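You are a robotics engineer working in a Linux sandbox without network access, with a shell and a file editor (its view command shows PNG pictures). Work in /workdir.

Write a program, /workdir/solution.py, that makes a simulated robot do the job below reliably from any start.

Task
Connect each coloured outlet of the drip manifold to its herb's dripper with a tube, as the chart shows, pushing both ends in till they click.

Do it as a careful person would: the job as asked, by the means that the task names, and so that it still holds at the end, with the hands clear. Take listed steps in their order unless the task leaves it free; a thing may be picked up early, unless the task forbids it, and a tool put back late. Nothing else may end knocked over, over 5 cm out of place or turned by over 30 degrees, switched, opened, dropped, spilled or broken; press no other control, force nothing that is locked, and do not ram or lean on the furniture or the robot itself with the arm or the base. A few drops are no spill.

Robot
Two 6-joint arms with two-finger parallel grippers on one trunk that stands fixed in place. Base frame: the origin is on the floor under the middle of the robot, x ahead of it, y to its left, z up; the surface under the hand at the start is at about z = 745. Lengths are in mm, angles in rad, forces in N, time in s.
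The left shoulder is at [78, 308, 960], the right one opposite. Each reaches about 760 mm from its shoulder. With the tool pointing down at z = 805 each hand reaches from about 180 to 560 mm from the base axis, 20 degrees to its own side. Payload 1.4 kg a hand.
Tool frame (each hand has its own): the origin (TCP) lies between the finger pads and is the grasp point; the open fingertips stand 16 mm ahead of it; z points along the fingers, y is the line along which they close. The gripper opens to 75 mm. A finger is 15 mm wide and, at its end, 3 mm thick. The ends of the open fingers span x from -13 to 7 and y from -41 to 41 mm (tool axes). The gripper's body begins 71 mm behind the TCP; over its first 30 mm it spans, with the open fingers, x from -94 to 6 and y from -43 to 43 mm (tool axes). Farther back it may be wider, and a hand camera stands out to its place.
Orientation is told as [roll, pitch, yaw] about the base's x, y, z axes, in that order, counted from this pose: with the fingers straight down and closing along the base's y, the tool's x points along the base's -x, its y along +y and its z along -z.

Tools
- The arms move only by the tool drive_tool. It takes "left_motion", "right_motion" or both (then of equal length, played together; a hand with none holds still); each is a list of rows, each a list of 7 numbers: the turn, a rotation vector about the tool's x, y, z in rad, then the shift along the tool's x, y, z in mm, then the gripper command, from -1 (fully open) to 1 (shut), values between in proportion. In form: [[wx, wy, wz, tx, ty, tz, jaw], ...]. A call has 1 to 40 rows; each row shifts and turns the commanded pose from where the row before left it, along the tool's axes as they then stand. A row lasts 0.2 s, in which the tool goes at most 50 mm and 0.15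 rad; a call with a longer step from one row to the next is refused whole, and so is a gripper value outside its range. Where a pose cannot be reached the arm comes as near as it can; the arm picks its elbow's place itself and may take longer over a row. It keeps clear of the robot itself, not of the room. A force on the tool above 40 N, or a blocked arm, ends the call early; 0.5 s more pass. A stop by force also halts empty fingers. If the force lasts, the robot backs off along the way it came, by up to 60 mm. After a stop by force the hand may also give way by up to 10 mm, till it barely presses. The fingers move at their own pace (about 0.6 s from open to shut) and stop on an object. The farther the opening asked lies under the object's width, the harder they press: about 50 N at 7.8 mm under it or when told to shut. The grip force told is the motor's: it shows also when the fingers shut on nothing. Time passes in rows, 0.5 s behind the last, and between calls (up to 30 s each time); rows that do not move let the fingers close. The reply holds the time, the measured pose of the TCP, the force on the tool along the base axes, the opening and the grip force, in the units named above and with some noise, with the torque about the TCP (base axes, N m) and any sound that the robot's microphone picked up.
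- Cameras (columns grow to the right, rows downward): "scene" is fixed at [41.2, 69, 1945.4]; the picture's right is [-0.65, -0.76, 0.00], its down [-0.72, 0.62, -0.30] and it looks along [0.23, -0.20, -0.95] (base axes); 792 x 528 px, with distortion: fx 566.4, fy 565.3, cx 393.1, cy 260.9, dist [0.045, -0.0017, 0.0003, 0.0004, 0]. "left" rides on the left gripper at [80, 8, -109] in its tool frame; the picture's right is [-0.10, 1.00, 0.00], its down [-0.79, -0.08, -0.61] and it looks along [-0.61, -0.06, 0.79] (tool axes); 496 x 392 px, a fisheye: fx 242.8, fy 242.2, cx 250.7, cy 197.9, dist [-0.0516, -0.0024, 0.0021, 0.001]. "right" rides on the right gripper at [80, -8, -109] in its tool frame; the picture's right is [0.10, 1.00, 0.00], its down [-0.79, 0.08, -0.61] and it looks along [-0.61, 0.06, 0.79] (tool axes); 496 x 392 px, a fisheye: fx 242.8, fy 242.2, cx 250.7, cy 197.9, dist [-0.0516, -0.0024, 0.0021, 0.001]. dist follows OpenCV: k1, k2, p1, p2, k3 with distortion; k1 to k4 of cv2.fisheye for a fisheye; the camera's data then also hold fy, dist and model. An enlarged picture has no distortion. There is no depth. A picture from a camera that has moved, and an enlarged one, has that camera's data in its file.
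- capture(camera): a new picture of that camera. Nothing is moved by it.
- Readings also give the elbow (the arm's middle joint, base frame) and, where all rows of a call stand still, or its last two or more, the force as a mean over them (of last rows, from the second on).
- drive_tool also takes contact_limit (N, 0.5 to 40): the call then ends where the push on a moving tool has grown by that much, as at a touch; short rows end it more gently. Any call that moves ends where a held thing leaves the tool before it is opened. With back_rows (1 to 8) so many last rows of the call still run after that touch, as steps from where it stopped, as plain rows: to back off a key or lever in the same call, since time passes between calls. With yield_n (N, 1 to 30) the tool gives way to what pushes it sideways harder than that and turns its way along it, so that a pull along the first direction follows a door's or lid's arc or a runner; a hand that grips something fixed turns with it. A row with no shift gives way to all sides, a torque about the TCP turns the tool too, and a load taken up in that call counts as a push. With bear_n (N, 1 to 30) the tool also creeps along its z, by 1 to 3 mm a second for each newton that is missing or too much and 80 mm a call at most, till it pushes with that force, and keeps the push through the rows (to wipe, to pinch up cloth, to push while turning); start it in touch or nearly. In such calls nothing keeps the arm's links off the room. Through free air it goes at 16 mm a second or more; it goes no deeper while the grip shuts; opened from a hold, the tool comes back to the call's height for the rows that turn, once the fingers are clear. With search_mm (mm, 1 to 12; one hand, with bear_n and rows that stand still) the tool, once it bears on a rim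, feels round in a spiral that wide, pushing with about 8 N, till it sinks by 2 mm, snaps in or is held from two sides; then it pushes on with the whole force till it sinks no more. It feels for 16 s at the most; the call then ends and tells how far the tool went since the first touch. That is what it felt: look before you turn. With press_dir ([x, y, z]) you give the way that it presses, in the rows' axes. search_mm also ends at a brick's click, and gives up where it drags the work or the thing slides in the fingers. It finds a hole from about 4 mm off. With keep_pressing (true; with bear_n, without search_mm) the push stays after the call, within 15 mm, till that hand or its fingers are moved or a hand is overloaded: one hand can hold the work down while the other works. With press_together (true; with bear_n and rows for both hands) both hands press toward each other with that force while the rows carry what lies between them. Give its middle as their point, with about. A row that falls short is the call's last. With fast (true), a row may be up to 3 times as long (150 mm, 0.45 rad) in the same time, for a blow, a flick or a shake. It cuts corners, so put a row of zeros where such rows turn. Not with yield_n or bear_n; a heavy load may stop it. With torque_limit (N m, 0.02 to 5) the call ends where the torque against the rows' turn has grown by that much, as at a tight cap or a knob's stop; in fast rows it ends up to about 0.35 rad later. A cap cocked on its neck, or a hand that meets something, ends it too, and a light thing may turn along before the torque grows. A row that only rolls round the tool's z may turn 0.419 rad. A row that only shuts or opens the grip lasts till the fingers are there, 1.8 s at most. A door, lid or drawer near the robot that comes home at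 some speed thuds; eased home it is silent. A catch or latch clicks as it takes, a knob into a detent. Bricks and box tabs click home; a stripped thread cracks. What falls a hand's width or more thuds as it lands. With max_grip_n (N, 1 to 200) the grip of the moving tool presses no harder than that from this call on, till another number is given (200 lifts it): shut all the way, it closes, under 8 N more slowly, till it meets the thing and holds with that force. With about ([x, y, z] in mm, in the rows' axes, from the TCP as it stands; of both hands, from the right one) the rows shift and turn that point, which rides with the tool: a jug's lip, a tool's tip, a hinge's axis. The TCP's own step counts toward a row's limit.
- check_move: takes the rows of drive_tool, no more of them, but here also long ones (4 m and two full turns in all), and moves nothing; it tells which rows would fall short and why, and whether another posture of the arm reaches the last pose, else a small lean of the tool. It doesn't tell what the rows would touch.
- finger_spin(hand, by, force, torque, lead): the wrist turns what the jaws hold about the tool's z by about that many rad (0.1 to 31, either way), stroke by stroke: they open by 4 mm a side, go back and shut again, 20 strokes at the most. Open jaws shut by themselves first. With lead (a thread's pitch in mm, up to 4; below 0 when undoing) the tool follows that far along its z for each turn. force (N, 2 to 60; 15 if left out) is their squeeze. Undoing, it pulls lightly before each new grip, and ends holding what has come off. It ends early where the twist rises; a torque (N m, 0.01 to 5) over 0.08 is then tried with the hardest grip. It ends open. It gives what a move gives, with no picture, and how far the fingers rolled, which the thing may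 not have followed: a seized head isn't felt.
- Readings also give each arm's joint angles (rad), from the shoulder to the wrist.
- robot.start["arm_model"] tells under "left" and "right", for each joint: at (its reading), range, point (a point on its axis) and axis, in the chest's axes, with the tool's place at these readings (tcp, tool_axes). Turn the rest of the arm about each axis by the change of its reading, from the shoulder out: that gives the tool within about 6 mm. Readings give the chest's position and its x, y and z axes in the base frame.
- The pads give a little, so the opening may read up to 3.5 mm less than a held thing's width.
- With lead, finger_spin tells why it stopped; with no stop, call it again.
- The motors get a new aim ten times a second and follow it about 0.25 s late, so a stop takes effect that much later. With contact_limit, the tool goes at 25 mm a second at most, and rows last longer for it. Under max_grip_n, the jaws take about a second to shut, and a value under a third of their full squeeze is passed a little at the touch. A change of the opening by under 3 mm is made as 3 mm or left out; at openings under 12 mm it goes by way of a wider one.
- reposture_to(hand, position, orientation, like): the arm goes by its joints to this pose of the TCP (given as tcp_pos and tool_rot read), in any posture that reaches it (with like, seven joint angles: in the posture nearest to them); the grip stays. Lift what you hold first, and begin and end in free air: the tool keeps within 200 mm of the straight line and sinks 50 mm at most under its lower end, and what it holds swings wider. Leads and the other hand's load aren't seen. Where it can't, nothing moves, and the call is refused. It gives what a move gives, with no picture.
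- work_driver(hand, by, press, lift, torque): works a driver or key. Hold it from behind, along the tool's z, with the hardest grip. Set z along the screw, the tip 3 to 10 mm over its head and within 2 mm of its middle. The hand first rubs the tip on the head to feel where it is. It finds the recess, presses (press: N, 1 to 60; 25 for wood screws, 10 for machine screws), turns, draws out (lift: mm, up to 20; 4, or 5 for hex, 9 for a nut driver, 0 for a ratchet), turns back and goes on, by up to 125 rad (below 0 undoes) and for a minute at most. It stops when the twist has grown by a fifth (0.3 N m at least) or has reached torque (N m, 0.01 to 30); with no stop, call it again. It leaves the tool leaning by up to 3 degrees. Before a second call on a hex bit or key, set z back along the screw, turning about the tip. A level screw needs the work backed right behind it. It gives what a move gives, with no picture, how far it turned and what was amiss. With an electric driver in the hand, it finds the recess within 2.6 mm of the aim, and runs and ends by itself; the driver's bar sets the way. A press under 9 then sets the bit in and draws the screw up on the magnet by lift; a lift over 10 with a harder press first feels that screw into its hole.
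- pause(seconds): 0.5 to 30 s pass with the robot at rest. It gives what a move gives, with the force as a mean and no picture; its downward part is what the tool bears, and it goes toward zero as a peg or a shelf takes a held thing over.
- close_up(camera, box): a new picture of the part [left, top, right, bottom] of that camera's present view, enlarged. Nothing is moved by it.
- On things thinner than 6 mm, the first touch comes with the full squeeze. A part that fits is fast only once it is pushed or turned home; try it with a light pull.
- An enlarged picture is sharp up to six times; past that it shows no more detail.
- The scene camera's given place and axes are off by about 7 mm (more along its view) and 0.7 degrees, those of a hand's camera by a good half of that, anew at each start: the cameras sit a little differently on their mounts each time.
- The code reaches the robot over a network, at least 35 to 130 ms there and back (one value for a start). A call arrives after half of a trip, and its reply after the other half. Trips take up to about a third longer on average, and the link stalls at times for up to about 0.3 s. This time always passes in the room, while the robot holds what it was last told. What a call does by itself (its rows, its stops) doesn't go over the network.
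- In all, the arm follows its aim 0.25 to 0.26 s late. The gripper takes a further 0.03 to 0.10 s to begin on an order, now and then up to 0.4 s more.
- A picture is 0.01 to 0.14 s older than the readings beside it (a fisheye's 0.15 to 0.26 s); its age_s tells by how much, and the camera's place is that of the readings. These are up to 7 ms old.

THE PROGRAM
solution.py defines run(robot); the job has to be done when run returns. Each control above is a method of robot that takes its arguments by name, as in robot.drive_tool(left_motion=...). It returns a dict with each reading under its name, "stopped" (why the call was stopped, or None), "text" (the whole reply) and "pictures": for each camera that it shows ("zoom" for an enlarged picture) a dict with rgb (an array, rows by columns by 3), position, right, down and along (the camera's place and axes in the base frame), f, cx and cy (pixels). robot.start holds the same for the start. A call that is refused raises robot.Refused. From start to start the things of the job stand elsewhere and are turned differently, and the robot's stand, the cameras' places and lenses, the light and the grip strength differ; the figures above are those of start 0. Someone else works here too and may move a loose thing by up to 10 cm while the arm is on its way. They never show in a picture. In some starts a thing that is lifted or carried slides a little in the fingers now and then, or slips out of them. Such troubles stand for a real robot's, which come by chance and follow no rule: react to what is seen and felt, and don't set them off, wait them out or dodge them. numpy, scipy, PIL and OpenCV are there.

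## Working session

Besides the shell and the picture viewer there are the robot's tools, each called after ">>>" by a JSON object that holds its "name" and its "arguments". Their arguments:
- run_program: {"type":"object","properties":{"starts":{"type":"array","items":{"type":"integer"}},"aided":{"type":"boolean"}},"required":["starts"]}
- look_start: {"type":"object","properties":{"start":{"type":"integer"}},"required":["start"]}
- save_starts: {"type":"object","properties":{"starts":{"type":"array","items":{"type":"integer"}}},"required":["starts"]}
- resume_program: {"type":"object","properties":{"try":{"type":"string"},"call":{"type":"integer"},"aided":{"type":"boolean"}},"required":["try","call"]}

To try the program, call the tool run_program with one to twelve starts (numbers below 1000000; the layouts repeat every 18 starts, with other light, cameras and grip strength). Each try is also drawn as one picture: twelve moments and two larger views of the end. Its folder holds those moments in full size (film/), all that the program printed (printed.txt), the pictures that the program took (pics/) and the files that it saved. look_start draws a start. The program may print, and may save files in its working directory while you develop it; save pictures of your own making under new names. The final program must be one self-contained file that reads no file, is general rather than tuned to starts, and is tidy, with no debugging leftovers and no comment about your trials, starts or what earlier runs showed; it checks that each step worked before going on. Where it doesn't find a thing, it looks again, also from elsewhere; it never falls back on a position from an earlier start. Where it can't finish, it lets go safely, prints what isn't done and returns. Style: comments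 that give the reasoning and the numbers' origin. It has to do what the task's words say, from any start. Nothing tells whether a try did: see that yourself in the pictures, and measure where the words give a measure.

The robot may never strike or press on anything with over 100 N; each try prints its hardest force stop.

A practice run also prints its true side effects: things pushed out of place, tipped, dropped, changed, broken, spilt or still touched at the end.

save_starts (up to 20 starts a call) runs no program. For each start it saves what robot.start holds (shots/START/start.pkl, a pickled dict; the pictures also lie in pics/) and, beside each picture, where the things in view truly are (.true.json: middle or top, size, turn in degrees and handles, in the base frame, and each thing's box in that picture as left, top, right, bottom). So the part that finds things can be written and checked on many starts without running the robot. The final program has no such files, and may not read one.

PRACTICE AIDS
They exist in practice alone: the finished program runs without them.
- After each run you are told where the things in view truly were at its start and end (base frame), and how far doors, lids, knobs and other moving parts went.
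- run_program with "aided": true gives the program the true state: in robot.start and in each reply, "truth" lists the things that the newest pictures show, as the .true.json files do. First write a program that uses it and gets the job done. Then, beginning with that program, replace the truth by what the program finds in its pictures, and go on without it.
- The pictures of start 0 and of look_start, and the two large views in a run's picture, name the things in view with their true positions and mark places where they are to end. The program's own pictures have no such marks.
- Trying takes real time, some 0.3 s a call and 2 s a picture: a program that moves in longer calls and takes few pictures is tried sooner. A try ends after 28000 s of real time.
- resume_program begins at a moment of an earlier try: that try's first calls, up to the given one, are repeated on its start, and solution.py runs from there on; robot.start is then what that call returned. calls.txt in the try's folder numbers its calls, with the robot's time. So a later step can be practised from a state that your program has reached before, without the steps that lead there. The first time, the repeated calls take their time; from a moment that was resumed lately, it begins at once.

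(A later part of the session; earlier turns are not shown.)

```bash
cd /workdir; cat src/e_conn.py src/f_arm.py
```

```text
# ---------------------------------------------------------------- tube connectors

# A connector's own frame has its origin in the middle of the teal body's front face and z along the spigot.
BODY_RADIUS, BODY_STRAIGHT, BODY_LENGTH, TAIL_RADIUS = 6.85, 22.7, 30.7, 4.1
SPIGOT_RADIUS, SPIGOT_LENGTH, TIP_RADIUS = 2.15, 10., 1.3
TIP, TAIL = np.array([[0, 0, SPIGOT_LENGTH], [0, 0, -BODY_LENGTH]])


def tealness(rgb):
    """0 to 1. Green and blue are about equal and red is well under them; leaves and the outlets fail one or both."""
    r, g, b = rgb[..., 0], rgb[..., 1], rgb[..., 2]
    return np.clip(((np.minimum(g, b) - r - 0.7 * np.abs(g - b)) / (np.maximum(g, b) + 12) - 0.06) / 0.22, 0, 1)


def coolness(rgb):
    """0 to 1, for teal that mirrors warm surroundings too: a hue from 140 to 205 degrees with some saturation."""
    r, g, b = rgb[..., 0], rgb[..., 1], rgb[..., 2]
    lead = np.minimum(1.3 * (b - r) - 0.3 * (g - r), 2. * (g - r) - (b - r))
    return np.clip((np.minimum(2 * lead, np.maximum(g, b) - r) / (np.maximum(g, b) + 12) - 0.03) / 0.14, 0, 1)


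def teal_inside(inner, outer):
    """Gate for the body's edge. Its rim may be just greener than the table, and nearly black between the fingers."""
    green = lambda rgb: (rgb[..., 1] - rgb[..., 0]) / (rgb.max(-1) + 12)
    greener = np.clip((green(inner) - green(outer) - 0.05) / 0.15, 0, 1) * (green(inner) > -0.02)
    shaded = dark_inside(inner, outer) * np.clip((70 - inner.max(-1)) / 25, 0, 1)
    return np.max([np.clip(coolness(inner) / 0.6, 0, 1), 0.8 * greener, 0.8 * shaded], 0) * (1 - 0.9 * tealness(outer))


def dark_inside(inner, outer):
    return np.clip((outer.max(-1) / (inner.max(-1) + 8) - 1.1) / 0.4, 0, 1)


def spigot_inside(inner, outer):
    """Gate for the spigot's edge. It is dark grey, but in full light still lighter than the soil."""
    grey = (np.ptp(inner, axis=-1) < 0.2 * inner.max(-1)) & (inner.max(-1) < 130)
    return np.maximum(dark_inside(inner, outer), 0.7 * grey * (outer.max(-1) < 130))


def is_faceted(back):
    """The body's middle is a prism, a little wider than its round ends and of varying width."""
    return (back > 3.2) & (back < 19.8)


def silhouette(eye, face, axis):
    """Points on the outline of the teal body with their outward normals; face and axis may be stacks of guesses.

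    Also gives how far behind the face each point lies.
    """
    face, axis = face[..., None, :], axis[..., None, :]
    ray = unit(face - 12 * axis - eye)
    side = unit(np.cross(ray, axis))
    ahead = np.cross(side, ray)
    slant = (ahead * axis).sum(-1, keepdims=True)
    taper = np.arctan2(BODY_RADIUS - TAIL_RADIUS, BODY_LENGTH - BODY_STRAIGHT)
    cone = np.arccos(np.clip(-np.sin(taper) / slant, -1, 1))
    squash = np.sqrt(np.maximum(1 - slant ** 2, 0.02))
    arc = lambda round_ring: np.arctan2(np.sin(round_ring) * squash, np.cos(round_ring))
    tail = np.arctan2(np.sin(cone), np.cos(cone) * squash)
    along = lambda values: np.reshape(values, (-1, 1)) + 0 * slant
    share = np.linspace(0.15, 0.85, 4)
    parts = [(arc(along(np.linspace(5, 80, 8) * DEG)), along(np.zeros(8))),
             (along(np.full(10, np.pi / 2)), along(np.linspace(1, BODY_STRAIGHT - 1, 10))),
             (cone + 0 * along(share), along(BODY_STRAIGHT + share * (BODY_LENGTH - BODY_STRAIGHT))),
             (arc(tail + (np.pi - tail) * along([0.1, 0.25])), along([BODY_LENGTH] * 2))]
    angle, back = (np.concatenate(x + x, -2) for x in zip(*parts))
    angle = angle * np.repeat([1., -1.], angle.shape[-2] // 2)[:, None]
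    normals = np.cos(angle) * ahead + np.sin(angle) * side
    radius = np.interp(back, [BODY_STRAIGHT, BODY_LENGTH], [BODY_RADIUS, TAIL_RADIUS]) + 0.35 * is_faceted(back)
    radial = unit(normals - (normals * axis).sum(-1, keepdims=True) * axis)
    return face - back * axis + radius * radial, normals, back[..., 0]


def connector_outline(hidden=None, with_tip=True):
    def outline(view, pose):
        points, normals, back = silhouette(view.position, pose.t, pose.z)
        ray = unit(pose.t - view.position)
        grazing = -0.4 < ray @ pose.z < 0      # the face then mirrors its surroundings
        weights = np.where(is_faceted(back), 0.3, np.where(grazing & (back == 0), 0.5, 1.))
        if hidden:
            weights = weights * ~hidden(view, points + normals)
        side = unit(cross(ray, pose.z))
        ahead = cross(side, ray)
        clear = BODY_RADIUS * max(0., ray @ pose.z) / (ahead @ pose.z) + 1      # the body hides the spigot's root
        along = np.r_[np.tile([5.5, 6.5, 7.5], 2), [SPIGOT_LENGTH] * 3]
        out = np.array([side] * 3 + [-side] * 3 + [ahead] * 3)
        end = TIP_RADIUS * unit(ahead - (ahead @ pose.z) * pose.z) + np.outer([-0.4, 0, 0.4], side)
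        spigot = pose.t + along[:, None] * pose.z + np.vstack([SPIGOT_RADIUS * out[:6], end])
        angles = np.linspace(-55, 55, 8)[:, None] * DEG
        rim = np.sin(angles) * side + np.cos(angles) * unit((ray @ pose.z) * pose.z - ray)      # the face's near rim
        return [(points, np.cross(ray, normals), weights, teal_inside),
                (spigot, np.cross(ray, out), 1. * (along > clear) * (with_tip | (along < SPIGOT_LENGTH)), spigot_inside),
                (pose.t + BODY_RADIUS * rim, np.cross(pose.z, rim), np.full(8, 0.6 * (ray @ pose.z < 0)), None)]
    return outline


def turned_rightly(view, connector):
    """From -1 to 1. Tipped toward the camera or away, the outline is the same; but only then does the dark spigot
    cover a part of the teal."""
    toward = unit(view.position - connector.t) @ connector.z
    point = connector([0, 0, 0.5 * BODY_RADIUS * abs(toward) / np.sqrt(1.001 - toward ** 2)])
    return float(np.clip(toward / 0.3, -1, 1) * (1 - 2 * tealness(view.sample(view.project(point)))))


def tip_fits(view, connector):
    """From 0 to 1: the dark spigot ends where it should. Its length tells the tilt better than the body does."""
    ray = unit(connector.t - view.position)
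    ahead = unit(connector.z - (connector.z @ ray) * ray)
    return float(dark_inside(*view.sample(view.project(connector(TIP) + np.outer([-1., 2.], ahead)))))


def teal_match(view, teal, face, axis, margin, hidden=None):
    """For stacks of guesses: how teal the picture is just inside the outline and not just outside (at best 1)."""
    points, normals, _ = silhouette(view.position, face, axis)
    step = view.sample(view.project(points - margin * normals), teal) - view.sample(view.project(points + margin * normals), teal)
    weight = ~hidden(view, points + normals) if hidden else np.ones(step.shape)
    return (step * weight).sum(-1) / np.maximum(weight.sum(-1), 20)


def placed(face, axis):
    return Pose(face, turn_onto(-UP, axis) @ np.diag([-1., 1., -1.]))


def middle_of(connector):
    return connector([0, 0, -BODY_LENGTH / 2])


def tilt_of(connector):
    return angle_between(connector.z, -UP)


def resting_height(axis):
    """Height of the front face's middle over the table for a connector that leans on its spigot or lies flat."""
    down = np.clip(-axis[..., 2], 0, 1)
    level = np.sqrt(1 - down ** 2)
    return np.maximum(BODY_RADIUS * level, SPIGOT_LENGTH * down + TIP_RADIUS * level)


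def tube_behind(view, face, axis):
    """How much darker the picture is where the tube should leave than beyond the spigot's tip (-1 to 1)."""
    side = unit(np.cross(face - view.position, axis))

    def darkest(distances):
        line = face[..., None, :] + distances[:, None] * axis[..., None, :]
        strip = [view.sample(view.project(line + k * side[..., None, :])).max(-1) for k in (-2, 0, 2)]
        return np.min(strip, 0).mean(-1)

    behind, beyond = darkest(np.linspace(-52, -38, 4)), darkest(np.linspace(15, 24, 4))
    return (beyond - behind) / (beyond + behind + 10)


def teal_spots(view):
    """Pixels in the middle of teal patches about as big as a connector near the table; larger patches are split."""
    count, labels, stats, _ = cv2.connectedComponentsWithStats((tealness(view.soft) > 0.3).astype(np.uint8))
    spots = []
    for k in np.flatnonzero(stats[1:, cv2.CC_STAT_AREA] >= 6) + 1:
        pixels = np.argwhere(labels == k)[:, ::-1].astype(float)
        point = view.on_level(pixels.mean(0), TABLE + 10)[0]
        if not (0 < point[0] < 900 and abs(point[1]) < 900):
            continue
        size = len(pixels) / view.pixels_per_mm(point) ** 2 / (2 * BODY_RADIUS * BODY_LENGTH)
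        if 0.15 < size < 6:
            spots.append(pixels.mean(0))
        if 1.4 < size < 6:
            for direction in np.linalg.svd(pixels - pixels.mean(0), full_matrices=False)[2]:
                half = (pixels - pixels.mean(0)) @ direction > 0
                spots += [pixels[half].mean(0), pixels[~half].mean(0)]
    return spots


def directions(tilts, step):
    return np.array([np.sin(t) * heading(a) - np.cos(t) * UP for t in tilts for a in np.arange(0, 360, step) * DEG])


def cover_of(view, faces, axes, hidden=None):
    """For stacks of guesses: how well each explains the teal and the dark tube behind it (at best about 1)."""
    scale = view.pixels_per_mm(faces[0])
    teal = cv2.GaussianBlur(np.maximum(tealness(view.soft), 0.7 * coolness(view.soft)), (0, 0), max(0.5, 0.8 * scale))
    return teal_match(view, teal, faces, axes, max(2., 1.3 / scale), hidden) + 0.3 * tube_behind(view, faces, axes)


def best_cover(view, middles, axes):
    faces = middles + 0.47 * BODY_LENGTH * axes
    merit = cover_of(view, faces, axes)
    best = merit.argmax()
    return placed(faces[best], axes[best]), float(merit[best])


def overlap(view, a, b):
    """The share of the smaller of two connectors' outlines that lies within the other's."""
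    hulls = [cv2.convexHull(view.project(silhouette(view.position, c.t, c.z)[0]).astype(np.float32)) for c in (a, b)]
    return cv2.intersectConvexConvex(*hulls)[0] / (min(map(cv2.contourArea, hulls)) + 1e-6)


def connector_on_table(view, spot, tilts=range(20, 91, 10)):
    """The connector at a teal patch, given that it lies on the table or leans on it with its spigot."""
    axes = directions(np.array(tilts) * DEG, 10)
    heights = TABLE + resting_height(axes) - 0.47 * BODY_LENGTH * axes[:, 2]
    return best_cover(view, view.on_level(np.tile(spot, (len(axes), 1)), heights[:, None]), axes)


def connectors_aloft(view, spot):
    """Guesses at several distances for a connector that rests on something else or hangs on its tube."""
    axes = directions(np.arange(0, 136, 15) * DEG, 15)
    lowest = view.on_level(spot, TABLE + 10)[0]
    guesses = [best_cover(view, np.tile(lowest + share * (view.position - lowest), (len(axes), 1)), axes)
               for share in np.arange(0, 0.6, 0.1)]
    return [guess for guess, _ in sorted(guesses, key=lambda guess: -guess[1])[:3]]


def is_on_table(connector):
    return abs(connector.t[2] - TABLE - resting_height(connector.z)) < 6 and connector.z[2] < 0.2


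def lowered(view, connector):
    """From afar, its size tells a connector's distance to some percent only; near the table, that tells it better."""
    excess, ray = connector.t[2] - TABLE - resting_height(connector.z), connector.t - view.position
    return Pose(connector.t - ray * excess / ray[2], connector.R) if excess < 12 else connector


def refine_resting(view, connector, hidden, aloft=False):
    """Edge fit of a connector outside the hand. A picture tells its distance poorly, so on the table the height of
    its resting point is kept near: the tip's if it leans on that, else the middle's."""
    leaning = connector.z[2] < -0.15
    pivot = connector(TIP) if leaning else middle_of(connector)
    level = unit(cross(UP, connector.z))
    firmness = spread([8, 8, 1.5], 20)
    firmness[3:, 3:] += np.outer(level, level) / ((15 if leaning else 4) * DEG) ** 2
    reaches = np.maximum(np.array([4., 3., 2., 1.2, 0.7, 0.5]) * view.pixels_per_mm(pivot), 1.5)
    return fit_edges([view], connector_outline(hidden), connector, pivot, spread(20, 25) if aloft else firmness, reaches)[:2]


def fits_in(view, hidden, guesses=()):
    """Edge fits, each with its merit, of these guesses and of all teal patches in an enlarged picture."""
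    def fit(guess, aloft):
        found, quality = refine_resting(view, guess, hidden, aloft)
        cover = cover_of(view, found.t[None], found.z[None], hidden)[0]
        likely = 0.05 * (tilt_of(found) > 80 * DEG) - 0.1 * aloft
        return found, (quality + cover) / 2 + likely + 0.1 * turned_rightly(view, found) + 0.15 * (tip_fits(view, found) - 1)

    fits = [fit(guess, not is_on_table(guess)) for guess in guesses]
    for spot in teal_spots(view):
        fits += [fit(connector_on_table(view, spot, tilts)[0], False) for tilts in ([90], [50, 60, 70], [20, 30, 40])]
        if max(merit for _, merit in fits[-3:]) < 0.6:
            fits += [fit(guess, True) for guess in connectors_aloft(view, spot)]
    return fits


def distinct(view, fits, known=()):
    """The best of these fits that cover neither one another nor the known connectors."""
    found = []
    for connector, _ in sorted(fits, key=lambda fit: -fit[1]):
        if all(overlap(view, connector, other) < 0.4 for other in [*known, *found]):
            found.append(connector)
    return found


PINCH = np.array([-1., 0., 8.])      # middle of the pads' hold in tool axes: a lightly held connector turns about it
OVERHANG = 16.5                      # from there to the connector's face, so that the face clears the fingertips


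def held_as(slant, overhang=OVERHANG):
    """A held connector in tool axes; slant is the angle from the tool's z to the spigot, toward the camera."""
    axis = np.array([np.sin(slant), 0, np.cos(slant)])
    return placed(PINCH + overhang * axis, axis)


def slant_of(held):
    return float(np.arctan2(held.z[0], held.z[2]))


def overhang_of(held):
    return float((held.t - PINCH) @ held.z)


def search_held(view, tool, hidden):
    """For each range of slants, the way of sitting between the pads in which the connector covers the teal best."""
    slant, overhang, aside = (x.ravel() for x in np.meshgrid(np.arange(0, 130, 6) * DEG, np.arange(6, 25, 2.), [-3, 0, 3]))
    axes = np.c_[np.sin(slant), 0 * slant, np.cos(slant)]
    faces = PINCH + overhang[:, None] * axes + aside[:, None] * np.cross(EY, axes)
    teal = cv2.GaussianBlur(coolness(view.soft), (0, 0), 0.8 * view.pixels_per_mm(tool.t))
    merit = teal_match(view, teal, tool(faces), axes @ tool.R.T, 1.5, hidden)
    best = [(merit - (np.abs(slant / DEG - middle) > 10)).argmax() for middle in range(10, 120, 18)]
    return [placed(faces[i], axes[i]) for i in best]


def refine_held(view, tool, guesses, hidden, with_tip):
    """Edge fit of the connector between the pads, from several guesses of which the first is the likeliest.

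    Returns it in tool axes, with its fit.
    """
    axes = np.kron(np.eye(2), tool.R)
    firmness = axes @ spread([2.5, 1., 2.5], [1.5, 12, 1.5]) @ axes.T      # the pads leave it free in their plane only
    reaches = np.array([2.5, 1.5, 0.8, 0.5, 0.35]) * view.pixels_per_mm(tool.t)
    outline = connector_outline(hidden, with_tip)
    fits = [fit_edges([view], outline, tool @ guess, tool(PINCH), firmness, reaches)[:2] for guess in guesses]
    surprise = lambda c: angle_between(c.z, tool.R @ guesses[0].z) / 4
    best, quality = max(fits, key=lambda fit: fit[1] + 0.1 * turned_rightly(view, fit[0]) - surprise(fit[0]))
    return tool.inverse() @ best, quality


# ---------------------------------------------------------------- calibration

class Calibration:
    """Kalman filter for where the rig stands and for what each arm's readings miss.

    The readings come from the motors, so each joint has an unknown offset, the shoulder sags with reach, and the
    camera sits a little off its mount. Every picture of the rig tells the camera's true pose and so improves these.
    """
    PER_ARM = 13

    def __init__(self, rig):
        self.state = np.r_[rig.t, azimuth_of(rig.R[:, 0]), np.zeros(2 * self.PER_ARM)]
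        # Doubts as the data sheet gives them: scene camera about 20 mm at the table, tool 2 to 6 degrees over six
        # joints, camera mount 4 mm and 0.4 degrees.
        arm = np.r_[[1.6 * DEG] * 6, [3.5] * 3, [0.4 * DEG] * 3, 0.15 * DEG]
        self.cover = np.diag(np.r_[15, 15, 1, 1.5 * DEG, arm, arm] ** 2)

    def own(self, hand):
        first = 4 + self.PER_ARM * HANDS.index(hand)
        return np.arange(first, first + self.PER_ARM)

    def rig(self, state=None):
        state = self.state if state is None else state
        return Pose(state[:3], rot(UP * state[3]))

    def offsets(self, hand, q, state=None):
        own = (self.state if state is None else state)[self.own(hand)]
        reach = UPPER_ARM * np.sin(q[1]) + FOREARM * np.sin(q[1] + q[2])
        return own[:6] + np.eye(6)[1] * (own[12] + 0.1 * DEG) * (reach - 300) / 100

    def camera(self, arm, q, state=None):
        own = (self.state if state is None else state)[self.own(arm.hand)]
        tool = Pose(*arm.kin.pose(q + self.offsets(arm.hand, q, state)))
        return tool @ arm.mount.nudged(own[6:12], arm.mount.t)

    def mismatch(self, arm, q, seen, state):
        """The nudge about the camera that takes its modelled pose in the rig's frame to the seen one."""
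        model = self.rig(state).inverse() @ self.camera(arm, q, state)
        return np.r_[seen.t - model.t, rotvec(seen.R @ model.R.T)]

    def rates(self, arm, q, seen, state):
        now, rates = self.mismatch(arm, q, seen, state), np.zeros((6, len(state)))
        for i in np.r_[0:4, self.own(arm.hand)]:
            rates[:, i] = (now - self.mismatch(arm, q, seen, state + 1e-4 * np.eye(len(state))[i])) / 1e-4
        return now, rates

    def doubt(self, arm):
        """How far off (mm, degrees) the camera's present pose relative to the rig may be."""
        _, rates = self.rates(arm, arm.q, self.rig().inverse() @ self.camera(arm, arm.q), self.state)
        variance = np.diag(rates @ self.cover @ rates.T)
        return np.sqrt(variance[:3].max()) + 1.5, np.sqrt(variance[3:].max()) / DEG + 0.4

    def learn(self, arm, seen, information):
        """Takes in one sighting of the camera's pose in the rig's frame; an implausible one is refused."""
        # Play in the gears leaves about 1 mm and 0.25 degrees that no offset explains.
        noise = np.linalg.inv(spread(1., 0.25)) + np.linalg.inv(information + spread(30, 10))
        state = self.state
        for _ in range(3):
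            miss, rates = self.rates(arm, arm.q, seen, state)
            miss = miss + rates @ (state - self.state)
            weight = np.linalg.inv(rates @ self.cover @ rates.T + noise)
            gain = self.cover @ rates.T @ weight
            state = self.state + gain @ miss
        if miss @ weight @ miss > 40:
            return False
        self.state, self.cover = state, self.cover - gain @ rates @ self.cover
        return True


# ---------------------------------------------------------------- moving an arm

# Both measured from command against reading: how far friction holds a joint behind its command, and the torque
# (N mm) that a joint gives for each radian by which the command leads it.
FRICTION_LAG = np.array([0.1, 0.25, 0.22, 0.18, 0.2, 0.14]) * DEG
STIFFNESS = np.array([80., 80., 80., 12., 10., 10.]) * 1000
JAW_OPEN, JAW_SHUT = -1., 1.
PARKED = np.array([-1.45, -0.25, 1.75, 1.45, np.pi / 2, 0.])      # folded, hand high, turned out to its own side
FINGER_FRONT, FINGER_TIP = 5., 16.5          # the fingers' side toward the camera (x) and their ends (z)


class Trouble(Exception):
    """A step did not work; the caller decides whether to try again."""


def jaw_for(opening):
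    return 1 - 2 * opening / 75


def finger_thickness(z):
    return np.interp(z, [-55, -42, -10, 16], [27, 24, 10, 3])


class Arm:
    """One arm and its camera. Poses given to it and told by it are true ones, by the calibration."""

    def __init__(self, robot, hand):
        self.robot, self.hand, self.kin = robot, hand, Kinematics(robot.start, hand)
        self.calibration, self.jaw, self.droop, self.clicks = None, JAW_OPEN, np.zeros(6), 0
        self.take_readings(robot.start)
        self.aim, self.aim_known = self.read, True
        self.lens = View(robot.start['pictures'][hand])
        self.mount = self.read.inverse() @ Pose(self.lens.position, self.lens.axes)

    def take_readings(self, reply):
        tool = Rotation.from_euler('xyz', reply[self.hand + '_tool_rot']).as_matrix() @ tool_axes(0.)
        self.read = Pose(reply[self.hand + '_tcp_pos'], tool)
        q = self.kin.joints(self.read.t, self.read.R)
        self.q = np.array(reply[self.hand + '_joint angles'])[JOINTS] if q is None else q
        self.width, self.force = reply[self.hand + '_gripper_width'], np.array(reply[self.hand + '_wrist_force'])
        self.clicks += any(sound in str(reply.get('heard', '')) for sound in ('snap', 'click'))

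    @property
    def pose(self):
        return Pose(*self.kin.pose(self.q + self.calibration.offsets(self.hand, self.q)))

    def joints_for(self, pose):
        """The readings at which the tool truly has this pose, or None."""
        q = self.kin.joints(pose.t, pose.R)
        return None if q is None else q - self.calibration.offsets(self.hand, q)

    def margin(self, pose):
        q = self.joints_for(pose)
        return -1. if q is None else self.kin.margin(q)

    def bracing(self, q, force, at):
        """How far each joint's command has to lead so that the point at (tool axes) pushes with this force.

        The wrist is several times softer than the shoulder, so a command that merely lies deeper would push askew.
        """
        tcp, R, points, axes = self.kin.chain(q)
        return (axes * np.cross(tcp + R @ at - points, force)).sum(1) / STIFFNESS

    def give(self, direction, at):
        """How many mm the point at gives way for each newton in this direction."""
        return float(self.bracing(self.q, direction, at) ** 2 @ STIFFNESS)

    def rows(self, path):
        steps = [a.inverse() @ b for a, b in zip([self.aim] + path, path)]
        return [[float(x) for x in (*rotvec(s.R), *s.t, self.jaw)] for s in steps]

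    def drive(self, path, **options):
        """Runs through these commanded poses, or raises Trouble if the arm is stopped or falls short.

        The rows are steps, so the robot's commanded pose has to be kept track of. After a stop it goes on from where
        the tool is; after falling short, it does so in position or in turn, whichever was missed.
        """
        for first in range(0, len(path), 40):
            part = path[first:first + 40]
            try:
                reply = self.robot.drive_tool(**{self.hand + '_motion': self.rows(part)}, **options)
            except self.robot.Refused as refusal:
                raise Trouble(f'a move was refused: {refusal}')
            self.take_readings(reply)
            self.aim, short = part[-1], re.search(r'short by ([\d.]+) mm', reply['text'])
            if reply['stopped'] or (short and float(short[1]) > 0):
                self.aim, self.aim_known = self.read, False
                raise Trouble(reply['stopped'] or 'the arm fell short')
            if short:
                self.aim, self.aim_known = Pose(self.aim.t, self.read.R), False

    def path_through(self, stations, speed):
        """Commanded poses, at most speed mm apart, with the joints turning evenly from one station to the next."""
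        first, path = self.kin.joints(self.aim.t, self.aim.R), []
        first = self.q if first is None else first
        for last in stations:
            at = lambda s: Pose(*self.kin.pose(first + s * (last - first)))
            probe = [at(s) for s in np.linspace(0, 1, 9)]
            steps = [a.inverse() @ b for a, b in zip(probe, probe[1:])]
            count = int(8.4 * max(max(norm(s.t) / speed, norm(rotvec(s.R)) / 0.14) for s in steps)) + 1
            path += [at(s) for s in np.arange(1, count + 1) / count]
            first = last
        return path + path[-1:]      # the last row lets the arm come to rest

    def move(self, *poses, speed=45., force=None, at=None, free=True):
        """Goes through these poses to the last, where it pushes with force, if that is given.

        Each joint is led by its friction lag. After a move through free air, what it still missed corrects the droop;
        only in part, since every move also has a random error of about 0.8 mm.
        """
        targets = [self.joints_for(pose) for pose in poses]
        if targets[-1] is None or self.kin.margin(targets[-1]) < -0.08:
            raise Trouble('a pose is out of reach')
        targets = [q for q in targets if q is not None]
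        way = targets[-1] - ([self.q] + targets)[-2]
        lead = np.sign(way) * FRICTION_LAG * (np.abs(way) > 0.06 * DEG)
        if force is not None:
            lead = lead + self.bracing(targets[-1], force, at)
        self.drive(self.path_through([self.within_limits(q) for q in targets[:-1] + [targets[-1] + lead]], speed))
        if free and force is None and self.aim_known:
            self.droop = np.clip(self.droop + 0.4 * (targets[-1] - self.q), -1.5 * DEG, 1.5 * DEG)
        elif free and force is None:
            self.aim, self.aim_known = Pose(*self.kin.pose(self.q + lead + self.droop)), True

    def stir(self, pose, forces, at):
        """Stays in this pose, in touch with something, while the point at pushes with one force after the other."""
        q = self.joints_for(pose)
        self.drive(self.path_through([self.within_limits(q + self.bracing(q, force, at)) for force in forces], 8.))

    def within_limits(self, q):
        return np.clip(q + self.droop, self.kin.low + 0.005, self.kin.high - 0.005)

    def settle(self, pose, within, speed=20.):
        for _ in range(3):
            self.move(pose, speed=speed)
            if norm(self.pose.t - pose.t) < within:
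                break

    def grip(self, jaw, **options):
        self.jaw = jaw
        self.drive([self.aim], **options)

    def true_view(self, picture):
        view = View(picture)
        told = Pose(*self.kin.pose(self.q)) @ self.mount
        true = self.calibration.camera(self, self.q) @ told.inverse() @ Pose(view.position, view.axes)
        view.position, view.axes = true.t, true.R
        return view

    def look(self):
        return self.true_view(self.robot.capture(camera=self.hand)['pictures'][self.hand])

    def look_closely(self, points, border):
        """An enlarged picture of these points with border mm around them."""
        camera = self.calibration.camera(self, self.q)
        self.lens.position, self.lens.axes = camera.t, camera.R
        box = self.lens.box_around(points, border)
        return self.true_view(self.robot.close_up(camera=self.hand, box=box)['pictures']['zoom'])

    def sight_rig(self, view):
        """Finds the rig in this picture and learns from it. Returns the rig's pose in the picture's frame, or None."""
        found = locate_rig(view, self.calibration.rig(), *self.calibration.doubt(self), hidden=self.hides())
        if found is None:
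            return None
        rig, _, information = found
        seen = rig.inverse() @ Pose(view.position, view.axes)
        if not self.calibration.learn(self, seen, information):
            return None
        camera = self.calibration.camera(self, self.q)
        view.position, view.axes = camera.t, camera.R
        return camera @ seen.inverse()

    def hides(self):
        """A test of which points this hand's own fingers or body hide from its camera."""
        to_tool, half = self.pose.inverse(), self.width / 2

        def hidden(view, points):
            eye = to_tool(view.position)
            rays = to_tool(points) - eye
            share = (FINGER_FRONT - eye[0]) / np.minimum(rays[..., 0], -1e-6)      # where a ray passes the fingers
            y, z = np.abs(eye[1] + share * rays[..., 1]), eye[2] + share * rays[..., 2]
            return (z < -55) | ((z < FINGER_TIP) & (y > half - 0.5) & (y < half + finger_thickness(z)))
        return hidden
```

```bash
cd /workdir; cat src/g_room.py src/h_plan.py
```

```text
# ---------------------------------------------------------------- what the hand has to keep clear of

@functools.lru_cache
def hand_shape(opening):
    """Balls (centre in tool axes, radius) that outline the hand, so close that no socket fits between them.

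    The fingers' outline was measured in pictures; the body's size is the data sheet's.
    """
    back = lambda z: np.interp(z, [-53, -38, 16], [-94, -60, -8])
    outline = [(x, z) for z in np.linspace(16, -53, 6) for x in np.linspace(back(z), 7, 2 - int(back(z) / 16))[1:]] \
        + [(back(z), z) for z in np.r_[np.linspace(16, -38, 11), np.linspace(-41, -53, 5)]]
    # The fingertips may come nearer to things than the rest: their place is known best.
    fingers = [[x, side * (opening / 2 + finger_thickness(z)), z, -6 * (z > 0)] for side in (-1, 1) for x, z in outline]
    body = [[x, y, z, 0] for x in np.linspace(-94, 6, 7) for y in np.linspace(-43, 43, 6) for z in (-71, -101)
            if z == -71 or abs(y) == 43 or x in (-94, 6)]
    camera = [[20, 0, -108, 8], [40, 0, -108, 8], [60, 0, -110, 8], [86, 0, -122, 20]]
    wrist = [[-44, 0, -125, 35], [*WRIST, 40]]
    balls = np.array(fingers + body + camera + wrist, float)
    return balls[:, :3], balls[:, 3]


def outside(*excess):
    """Distance to a box or cylinder from how far a point exceeds it in each of its directions; negative inside."""
    excess = np.array(np.broadcast_arrays(*excess))
    return np.linalg.norm(np.maximum(excess, 0), axis=0) + np.minimum(excess.max(0), 0)


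def between(value, low, high):
    return np.maximum(low - value, value - high)


def body_distance(points):
    """Distance to the robot's base plate and the arms' columns, sized by where check_move stops the hand."""
    x, y, z = points.T
    plate = outside(x - 163, np.abs(y) - 441, between(z, 809, 859))
    from_axis = np.hypot(x - 60, np.abs(y) - 300)
    return np.min([plate, outside(from_axis - 110, between(z, 830, 868)), outside(from_axis - 64, between(z, 830, 985))], 0)


def rig_distance(points, filled, spared=None):
    """Distance of points in the rig's frame to manifold, planter, plants, plugs and all sockets but the spared one."""
    x, y, z = points.T
    pipe = outside(np.hypot(x, z - 24) - np.where(np.abs(y) > 193, 17.5, 14.5), between(y, -232, 262))
    feet = outside(np.abs(x) - 31, between(np.abs(y), 193, 215), z - 8)
    walls = np.maximum(between(x, 76, 228), np.abs(y) - 269)
    planter = np.minimum(outside(walls, z - 58), outside(between(walls, -9, 0), z - 71))
    plants = outside(between(x, 170, 225), np.abs(y) - 255, z - 140)
    apart = np.hypot(x - SOCKETS[:, :1], y - SOCKETS[:, 1:2])
    sockets = outside(apart - 12.3, z - SOCKETS[:, 2:])[np.arange(len(SOCKETS)) != spared]
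    plugs = outside(apart - BODY_RADIUS, z - SOCKETS[:, 2:] - BODY_LENGTH)[sorted(filled)]
    return np.min([pipe, feet, planter, plants, *sockets, *plugs], 0)


def arch_distance(points, pair, pinch):
    """Distance of points in the rig's frame to the arch of a tube that is plugged into both sockets of the pair.

    It is negative under the arch and beyond it as seen from the pinch: a part of the hand there may hook the tube.
    """
    a, b = SOCKETS[list(pair)] + UP * BODY_LENGTH
    span, along = norm((b - a)[:2]), unit((b - a) * [1, 1, 0])
    across = cross(UP, along) * np.copysign(1, cross(along, pinch - a)[2])
    s = np.linspace(0, 1, 20)
    blend, rise = s * s * (3 - 2 * s), 215 - 0.55 * norm(b - a)      # it leaves both straight up and is a tube long
    x = (points - a) @ along
    height = np.interp(x, span * blend, a[2] + (b[2] - a[2]) * blend + 3 * s * (1 - s) * rise)
    return outside((points - a) @ across, between(x, 0, span), points[:, 2] - height)


def chord_distance(points, pairs):
    """Level distance of points in the rig's frame to the nearest line between the sockets of one of the pairs."""
    lines = [np.linspace(*SOCKETS[list(pair), :2], 12) for pair in pairs] or [np.full((1, 2), 1e4)]
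    return np.linalg.norm(np.atleast_2d(points)[:, None, :2] - np.vstack(lines), axis=2).min(1)


def tightness(value, least, ample):
    """A cost: nothing from ample on, 1 at least, and prohibitive below that."""
    return np.inf if value < least else (max(ample - value, 0) / (ample - least)) ** 2


class Room:
    """What stands on the table, and what it costs an arm to take a pose among it."""

    def __init__(self, calibration):
        self.calibration, self.filled, self.joined, self.blocked = calibration, set(), [], []

    def posture_cost(self, arm, q):
        """Nearness of these joint readings to the joints' limits and to the robot's body, which it avoids as if the
        fingers were wide open."""
        cost = tightness(arm.kin.margin(q), 0.02, 0.2) if q is not None else np.inf
        if cost < np.inf:
            centres, radii = hand_shape(75.)
            tcp, R, joints, _ = arm.kin.chain(q)
            clear = body_distance(np.vstack([centres @ R.T + tcp, joints[3]])) - np.r_[np.maximum(radii, 0), 40]
            cost += tightness(clear.min(), 2, 14)
        return cost

    def cost(self, arm, pose, opening, socket=None):
        cost = self.posture_cost(arm, arm.joints_for(pose))
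        if cost < np.inf:
            centres, radii = hand_shape(opening)
            points = (self.calibration.rig().inverse() @ pose)(centres)
            cost += 2 * tightness((rig_distance(points, self.filled, socket) - radii).min(), 3, 14)
            cost += tightness((points[:, 2] - radii)[centres[:, 2] < -20].min(), 6, 24)
            for other in self.blocked:
                cost += 3 * (norm(pose.t - other.t) < 25) * np.exp(-(norm(rotvec(pose.R.T @ other.R)) / 0.4) ** 2)
            for pair in self.joined:      # the fingers may push an arch aside, but the camera's stalk would hook it
                depth = np.maximum(15 + radii - arch_distance(points, pair, points[0]), 0)
                cost += min((depth / np.where(centres[:, 0] > 10, 25, 45)).max() ** 2, 3.)
        return cost


# ---------------------------------------------------------------- choosing grasps and yaws

GRASP_SLANT = 68 * DEG      # with less, the palm meets the table or the tube's arch
PUSH_SLANT = 20 * DEG       # the push then points nearly at the wrist, and the camera stays high
MOST_PUSH = 36.             # covers the 25 N that the tightest fit takes, with joint friction; the arm stops at 40 N
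HELD_WIDTH = 13.
ENTRY_DEPTH = 4.            # so far a spigot slides into its hole before the seal holds it back
# A tube that is plugged in at one end arches over and comes down about this far away, its free connector leaning
# so far from the vertical (outlet, dripper).
SPAN, LANDING_TILT = (245., 225.), (52 * DEG, 40 * DEG)


def grasp_pose(connector, roll, twist, slant, opening):
    """The tool pose that takes the connector with this slant.

    The hand may be rolled about the connector's axis, and twisted about its own: closing turns the connector into line.
    """
    R = rot(connector.z * roll) @ tool_axes(azimuth_of(-connector.z), slant - tilt_of(connector)) @ rot(UP * twist)
    pose = Pose(connector([0, 0, -OVERHANG]) - R @ PINCH, R)
    lowest = pose(hand_shape(opening)[0])[:, 2].min()
    return Pose(pose.t + UP * max(0., TABLE - lowest), R)


def cheapest_grasp(room, arm, connector, options):
    """Of options (cost, grasp), the one of the least cost with the room's added; a grasp is as grasp_pose takes it."""
    best = (np.inf, None)
    for cost, grasp in sorted(options):
        if cost >= best[0]:
            break
        pose = grasp_pose(connector, *grasp)
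        lifted_by = pose(PINCH)[2] - connector([0, 0, -OVERHANG])[2]
        cost += tightness(-lifted_by, -8, -3.5) * 3
        if cost < best[0]:      # the base plate must not hide the connector from the camera
            cost += tightness(body_distance(np.linspace(pose(arm.mount.t), connector(TIP), 16)).min(), -2, 12)
        if cost < best[0]:
            cost += room.cost(arm, pose, grasp[3])
        if cost < best[0]:
            cost += 0.3 * room.posture_cost(arm, arm.joints_for(raised(pose, 45)))
        if cost < best[0]:
            best = cost, grasp
    return best


def awkwardness(tilt, roll, twist, opening):
    """A roll lifts one finger off a connector that lies flat; a twisted hand needs a wider opening."""
    return (roll * np.sin(tilt) ** 3 / (22 * DEG)) ** 2 + (roll / (80 * DEG)) ** 2 + (twist / (20 * DEG)) ** 2 \
        + (0.3 + abs(twist) / (15 * DEG)) * (opening < 30)


def best_grasp(room, arm, connector, coarse=False):
    """The least cost at which this arm can take the connector for plugging, and the grasp for that."""
    tilt = tilt_of(connector)
    rolls = np.arange(-60, 61, 30 if coarse else 15) * DEG
    twists = [0.] if coarse else np.array([0, -14, 14, -28, 28]) * DEG
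    slants = [s for s in np.arange(28, 93, 8) * DEG if -30 * DEG < s - tilt < 40 * DEG]
    options = [(awkwardness(tilt, roll, twist, opening) + ((slant - GRASP_SLANT) / (25 * DEG)) ** 2,
                (roll, twist, slant, opening))
               for roll, twist, slant, opening in itertools.product(rolls, twists, slants, (34., 23.))]
    best = cheapest_grasp(room, arm, connector, [option for option in options if option[0] < 4])
    return best if best[0] < 4.5 else (np.inf, None)


def any_grasp(room, arm, connector):
    """Like best_grasp, but just for moving the connector to a better place: at any slant and either way round."""
    tilt = tilt_of(connector)
    options = [(awkwardness(tilt, roll, twist, opening) + (lean / (40 * DEG)) ** 2 + back / 6,
                (roll, twist + back, tilt + lean, opening))
               for roll, twist, back, lean, opening in itertools.product(
                   np.arange(-45, 46, 15) * DEG, np.array([0, -20, 20, -35, 35]) * DEG, (0, np.pi),
                   np.arange(-48, 49, 12) * DEG, (34., 23.))]
    return cheapest_grasp(room, arm, connector, [option for option in options if option[0] < 7])


def flat_at(point, azimuth):
    """A connector lying on the table with its tube toward the azimuth."""
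    return placed([point[0], point[1], TABLE + BODY_RADIUS], -heading(azimuth))


def best_bed(room, arm, arms, held, others):
    """Where to put down a loose tube so that it can be taken well: the tool pose to let go in, and the tube's azimuth."""
    rig, best = room.calibration.rig(), (np.inf, None, None)
    for x, y, side, azimuth in itertools.product((-60, -10), (320, 370, 420), (-1, 1), np.arange(-90, 91, 15) * DEG):
        bed = flat_at(rig([x, side * y, 0]), azimuth)
        tube = rig.inverse()(bed(np.outer(np.arange(0, -301, -30), UP)))
        cost = (azimuth / (60 * DEG)) ** 2 + norm(bed.t - arm.pose.t) / 400 + sum(norm(c.t - bed.t) < 45 for c in others) \
            + tightness(rig_distance(tube, room.filled).min(), -30, 20) + max(0., np.abs(tube[:, 1]).max() - 480) / 50
        for lean in np.array([-10, 10, 30]) * DEG:
            R = tool_axes(azimuth + np.pi * (slant_of(held) < 0), lean)
            lowest = min((R @ held(TIP))[2], (R @ held(TAIL))[2], (R @ held.t)[2] - BODY_RADIUS, (R @ PINCH)[2] - 10)
            pose = Pose([*(bed.t - R @ held.t)[:2], TABLE + 4 - lowest], R)
            total = cost + (room.cost(arm, pose, 30.) if cost < best[0] else 0)
            if total < best[0]:
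                total += min(best_grasp(room, other, bed, coarse=True)[0] for other in arms)
            if total < best[0]:
                best = total, pose, azimuth
    return best[1:]


def plug_pose(top, yaw, held, height=-SPIGOT_LENGTH):
    """The tool pose that holds the connector upright with its tip this high over a socket's top."""
    R = tool_axes(yaw, slant_of(held))
    R = turn_onto(R @ held.z, -UP) @ R
    return Pose(top + UP * height - R @ held(TIP), R)


def push_cost(room, arm, socket, yaw, slant):
    """The cost of pushing a connector home at this yaw and slant."""
    held = held_as(slant)
    pose = plug_pose(room.calibration.rig()(SOCKETS[socket]), yaw, held)
    cost = room.cost(arm, pose, 26., socket)
    if cost < np.inf:
        q = arm.joints_for(pose)
        cost += 0.5 * room.posture_cost(arm, q + arm.bracing(q, -UP * MOST_PUSH, held(TIP)))
    return cost


def best_lean(room, arm, socket, yaw, slant, wanted):
    """The least cost of pivoting a connector at the socket from one slant to the wanted one, and the hand's lean.

    The spigot should start at most 40 degrees off the vertical, or it may jam against the socket's side.
    """
    top, best = room.calibration.rig()(SOCKETS[socket]), (np.inf, None)
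    liked = float(np.clip(slant - 40 * DEG, min(wanted + 8 * DEG, PUSH_SLANT), 45 * DEG))
    for change in np.array([0, 6, -6, 12, -12, 18]) * DEG:
        cost, R = (change / (12 * DEG)) ** 2, tool_axes(yaw, liked + change)
        for ahead, height in ((34, 22), (8, 30)):      # where the pads are as the swing begins and ends
            if cost < best[0]:
                pose = Pose(top + ahead * heading(yaw) + height * UP - R @ PINCH, R)
                cost += 0.3 * room.cost(arm, pose, HELD_WIDTH, socket)
        if cost < best[0]:
            best = cost, liked + change
    return best


def tube_needed(room, first, socket, yaw):
    """How much tube it takes from the plug at first to a hand that begins to pivot at the socket.

    The tube leaves the fingers about 70 mm from the socket on the palm's side, and bends with a radius of about 18 mm.
    """
    back = room.calibration.rig().R @ (SOCKETS[first] - SOCKETS[socket])
    ahead, aside = back @ heading(yaw) - 70, abs(back @ heading(yaw + np.pi / 2)) - 18
    return 30 + np.hypot(np.hypot(ahead, aside), back[2]) + 18 * np.arctan2(max(aside, 0), ahead)


def best_plugging(room, arm, socket, slant, yaws):
    """The least cost of plugging a connector held at this slant, with the yaw and the slant to do it at.

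    yaws lists the yaws to choose from, each behind its own cost.
    """
    best = (np.inf, None, None)
    options = [(cost + (change / (16 * DEG)) ** 2, yaw, PUSH_SLANT + change)
               for cost, yaw in yaws for change in np.array([0, 12, -12, -19, -25]) * DEG]
    for cost, yaw, pushed_at in sorted(options):
        if cost >= best[0]:
            break
        cost += push_cost(room, arm, socket, yaw, pushed_at)
        for off in (8 * DEG, -7 * DEG):      # pivoting often ends some degrees off
            if cost < best[0]:
                cost += 0.2 * min(push_cost(room, arm, socket, yaw, pushed_at + off), 3.)
        if cost < best[0]:
            cost += best_lean(room, arm, socket, yaw, slant, pushed_at)[0]
        if cost < best[0]:
            best = cost, yaw, pushed_at
    return best


def starting_yaws(azimuth):
    """The tube leaves the hand on the palm's side, so the yaw should lie near the azimuth in which it is laid."""
    return [((turn / (25 * DEG)) ** 2, azimuth + turn) for turn in np.arange(-40, 41, 10) * DEG]


def finishing_yaws(room, first, socket):
    """With the palm turned from the first socket, the tube has to go round the hand; from 265 mm on it is taut."""
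    back = azimuth_of(room.calibration.rig().R @ (SOCKETS[first] - SOCKETS[socket]))
    return [(0.3 * (turn / (80 * DEG)) ** 2 + 2 * tightness(-tube_needed(room, first, socket, back + turn), -262, -205),
             back + turn) for turn in np.arange(-150, 151, 10) * DEG]


def landing(room, socket, azimuth):
    """How the free connector comes to rest when the tube is laid from this socket toward the azimuth."""
    tilt = LANDING_TILT[socket >= COUNT]
    axis = np.sin(tilt) * heading(azimuth) - np.cos(tilt) * UP
    face = room.calibration.rig()(SOCKETS[socket]) + SPAN[socket >= COUNT] * heading(azimuth)
    return placed([face[0], face[1], TABLE + resting_height(axis)], axis)


def is_clear(room, connector, by=0.):
    points = room.calibration.rig().inverse()(connector([TIP, TAIL / 2, TAIL * 1.4]))
    return rig_distance(points, room.filled).min() > by


def lands_freely(room, connector):
    """On bare table between the planter's back and the table's edge, which lies 110 mm or more before the manifold."""
    return -95 < room.calibration.rig().inverse()(connector(TIP))[0] < 228 and is_clear(room, connector, 12)


def best_finishing(room, arm, first, second):
    """best_plugging for the second end of a tube that is plugged in at first."""
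    return best_plugging(room, arm, second, GRASP_SLANT, finishing_yaws(room, first, second))


def laying_cost(room, first, azimuth, others):
    """The hand comes in along the tube's line. That has to lead away from the arches, or the hand drags one along.

    Nor should the free end come down beside one of the other connectors.
    """
    line = SOCKETS[first] + np.outer(np.arange(0, 250, 30), room.calibration.rig().R.T @ heading(azimuth))
    clear = chord_distance(line, room.joined)
    apart = min((norm(middle_of(c) - middle_of(landing(room, first, azimuth))) for c in others), default=np.inf)
    return (max(min(clear[0], 75) + 15 - clear[1:].min(), 0) / 15) ** 2 + 0.5 * tightness(apart, 0, 50)


def best_laying(room, arms, pair, failed=(), others=()):
    """For each arm that may start the tube: the least cost, the socket to fill first and where to lay the tube.

    failed lists the sockets and azimuths that have been tried in vain.
    """
    best = {arm: (np.inf, None, None) for arm in arms}
    for first, second in (pair, pair[::-1]):
        finish = {arm: best_finishing(room, arm, first, second)[0] for arm in arms}
        azimuths = np.arange(-180, 180, 5) * DEG
        retake = np.full(len(azimuths), 9.)
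        for i, azimuth in enumerate(azimuths):
            free_end = landing(room, first, azimuth)
            if lands_freely(room, free_end):
                for arm in [arm for arm in arms if finish[arm] < np.inf]:
                    cost = best_grasp(room, arm, free_end, coarse=True)[0] + finish[arm]
                    retake[i] = min(retake[i], cost + laying_cost(room, first, azimuth, others))
        # The tube comes down some degrees off where it is aimed, so the neighbouring azimuths count too.
        shares = (0.04, 0.12, 0.21, 0.26, 0.21, 0.12, 0.04)      # a spread of 7 degrees
        likely = sum(share * np.roll(retake, k - 3) for k, share in enumerate(shares))
        for socket, azimuth in failed:
            likely += (socket == first) * (0.7 + 1.5 * (np.abs(wrap(azimuths - azimuth)) < 12 * DEG))
        for i, arm in itertools.product(sorted(np.flatnonzero(retake < 9), key=likely.__getitem__), arms):
            if likely[i] < best[arm][0]:
                cost = likely[i] + best_plugging(room, arm, first, GRASP_SLANT, starting_yaws(azimuths[i]))[0]
                if cost < best[arm][0]:
                    best[arm] = cost, first, azimuths[i]
    return best
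```

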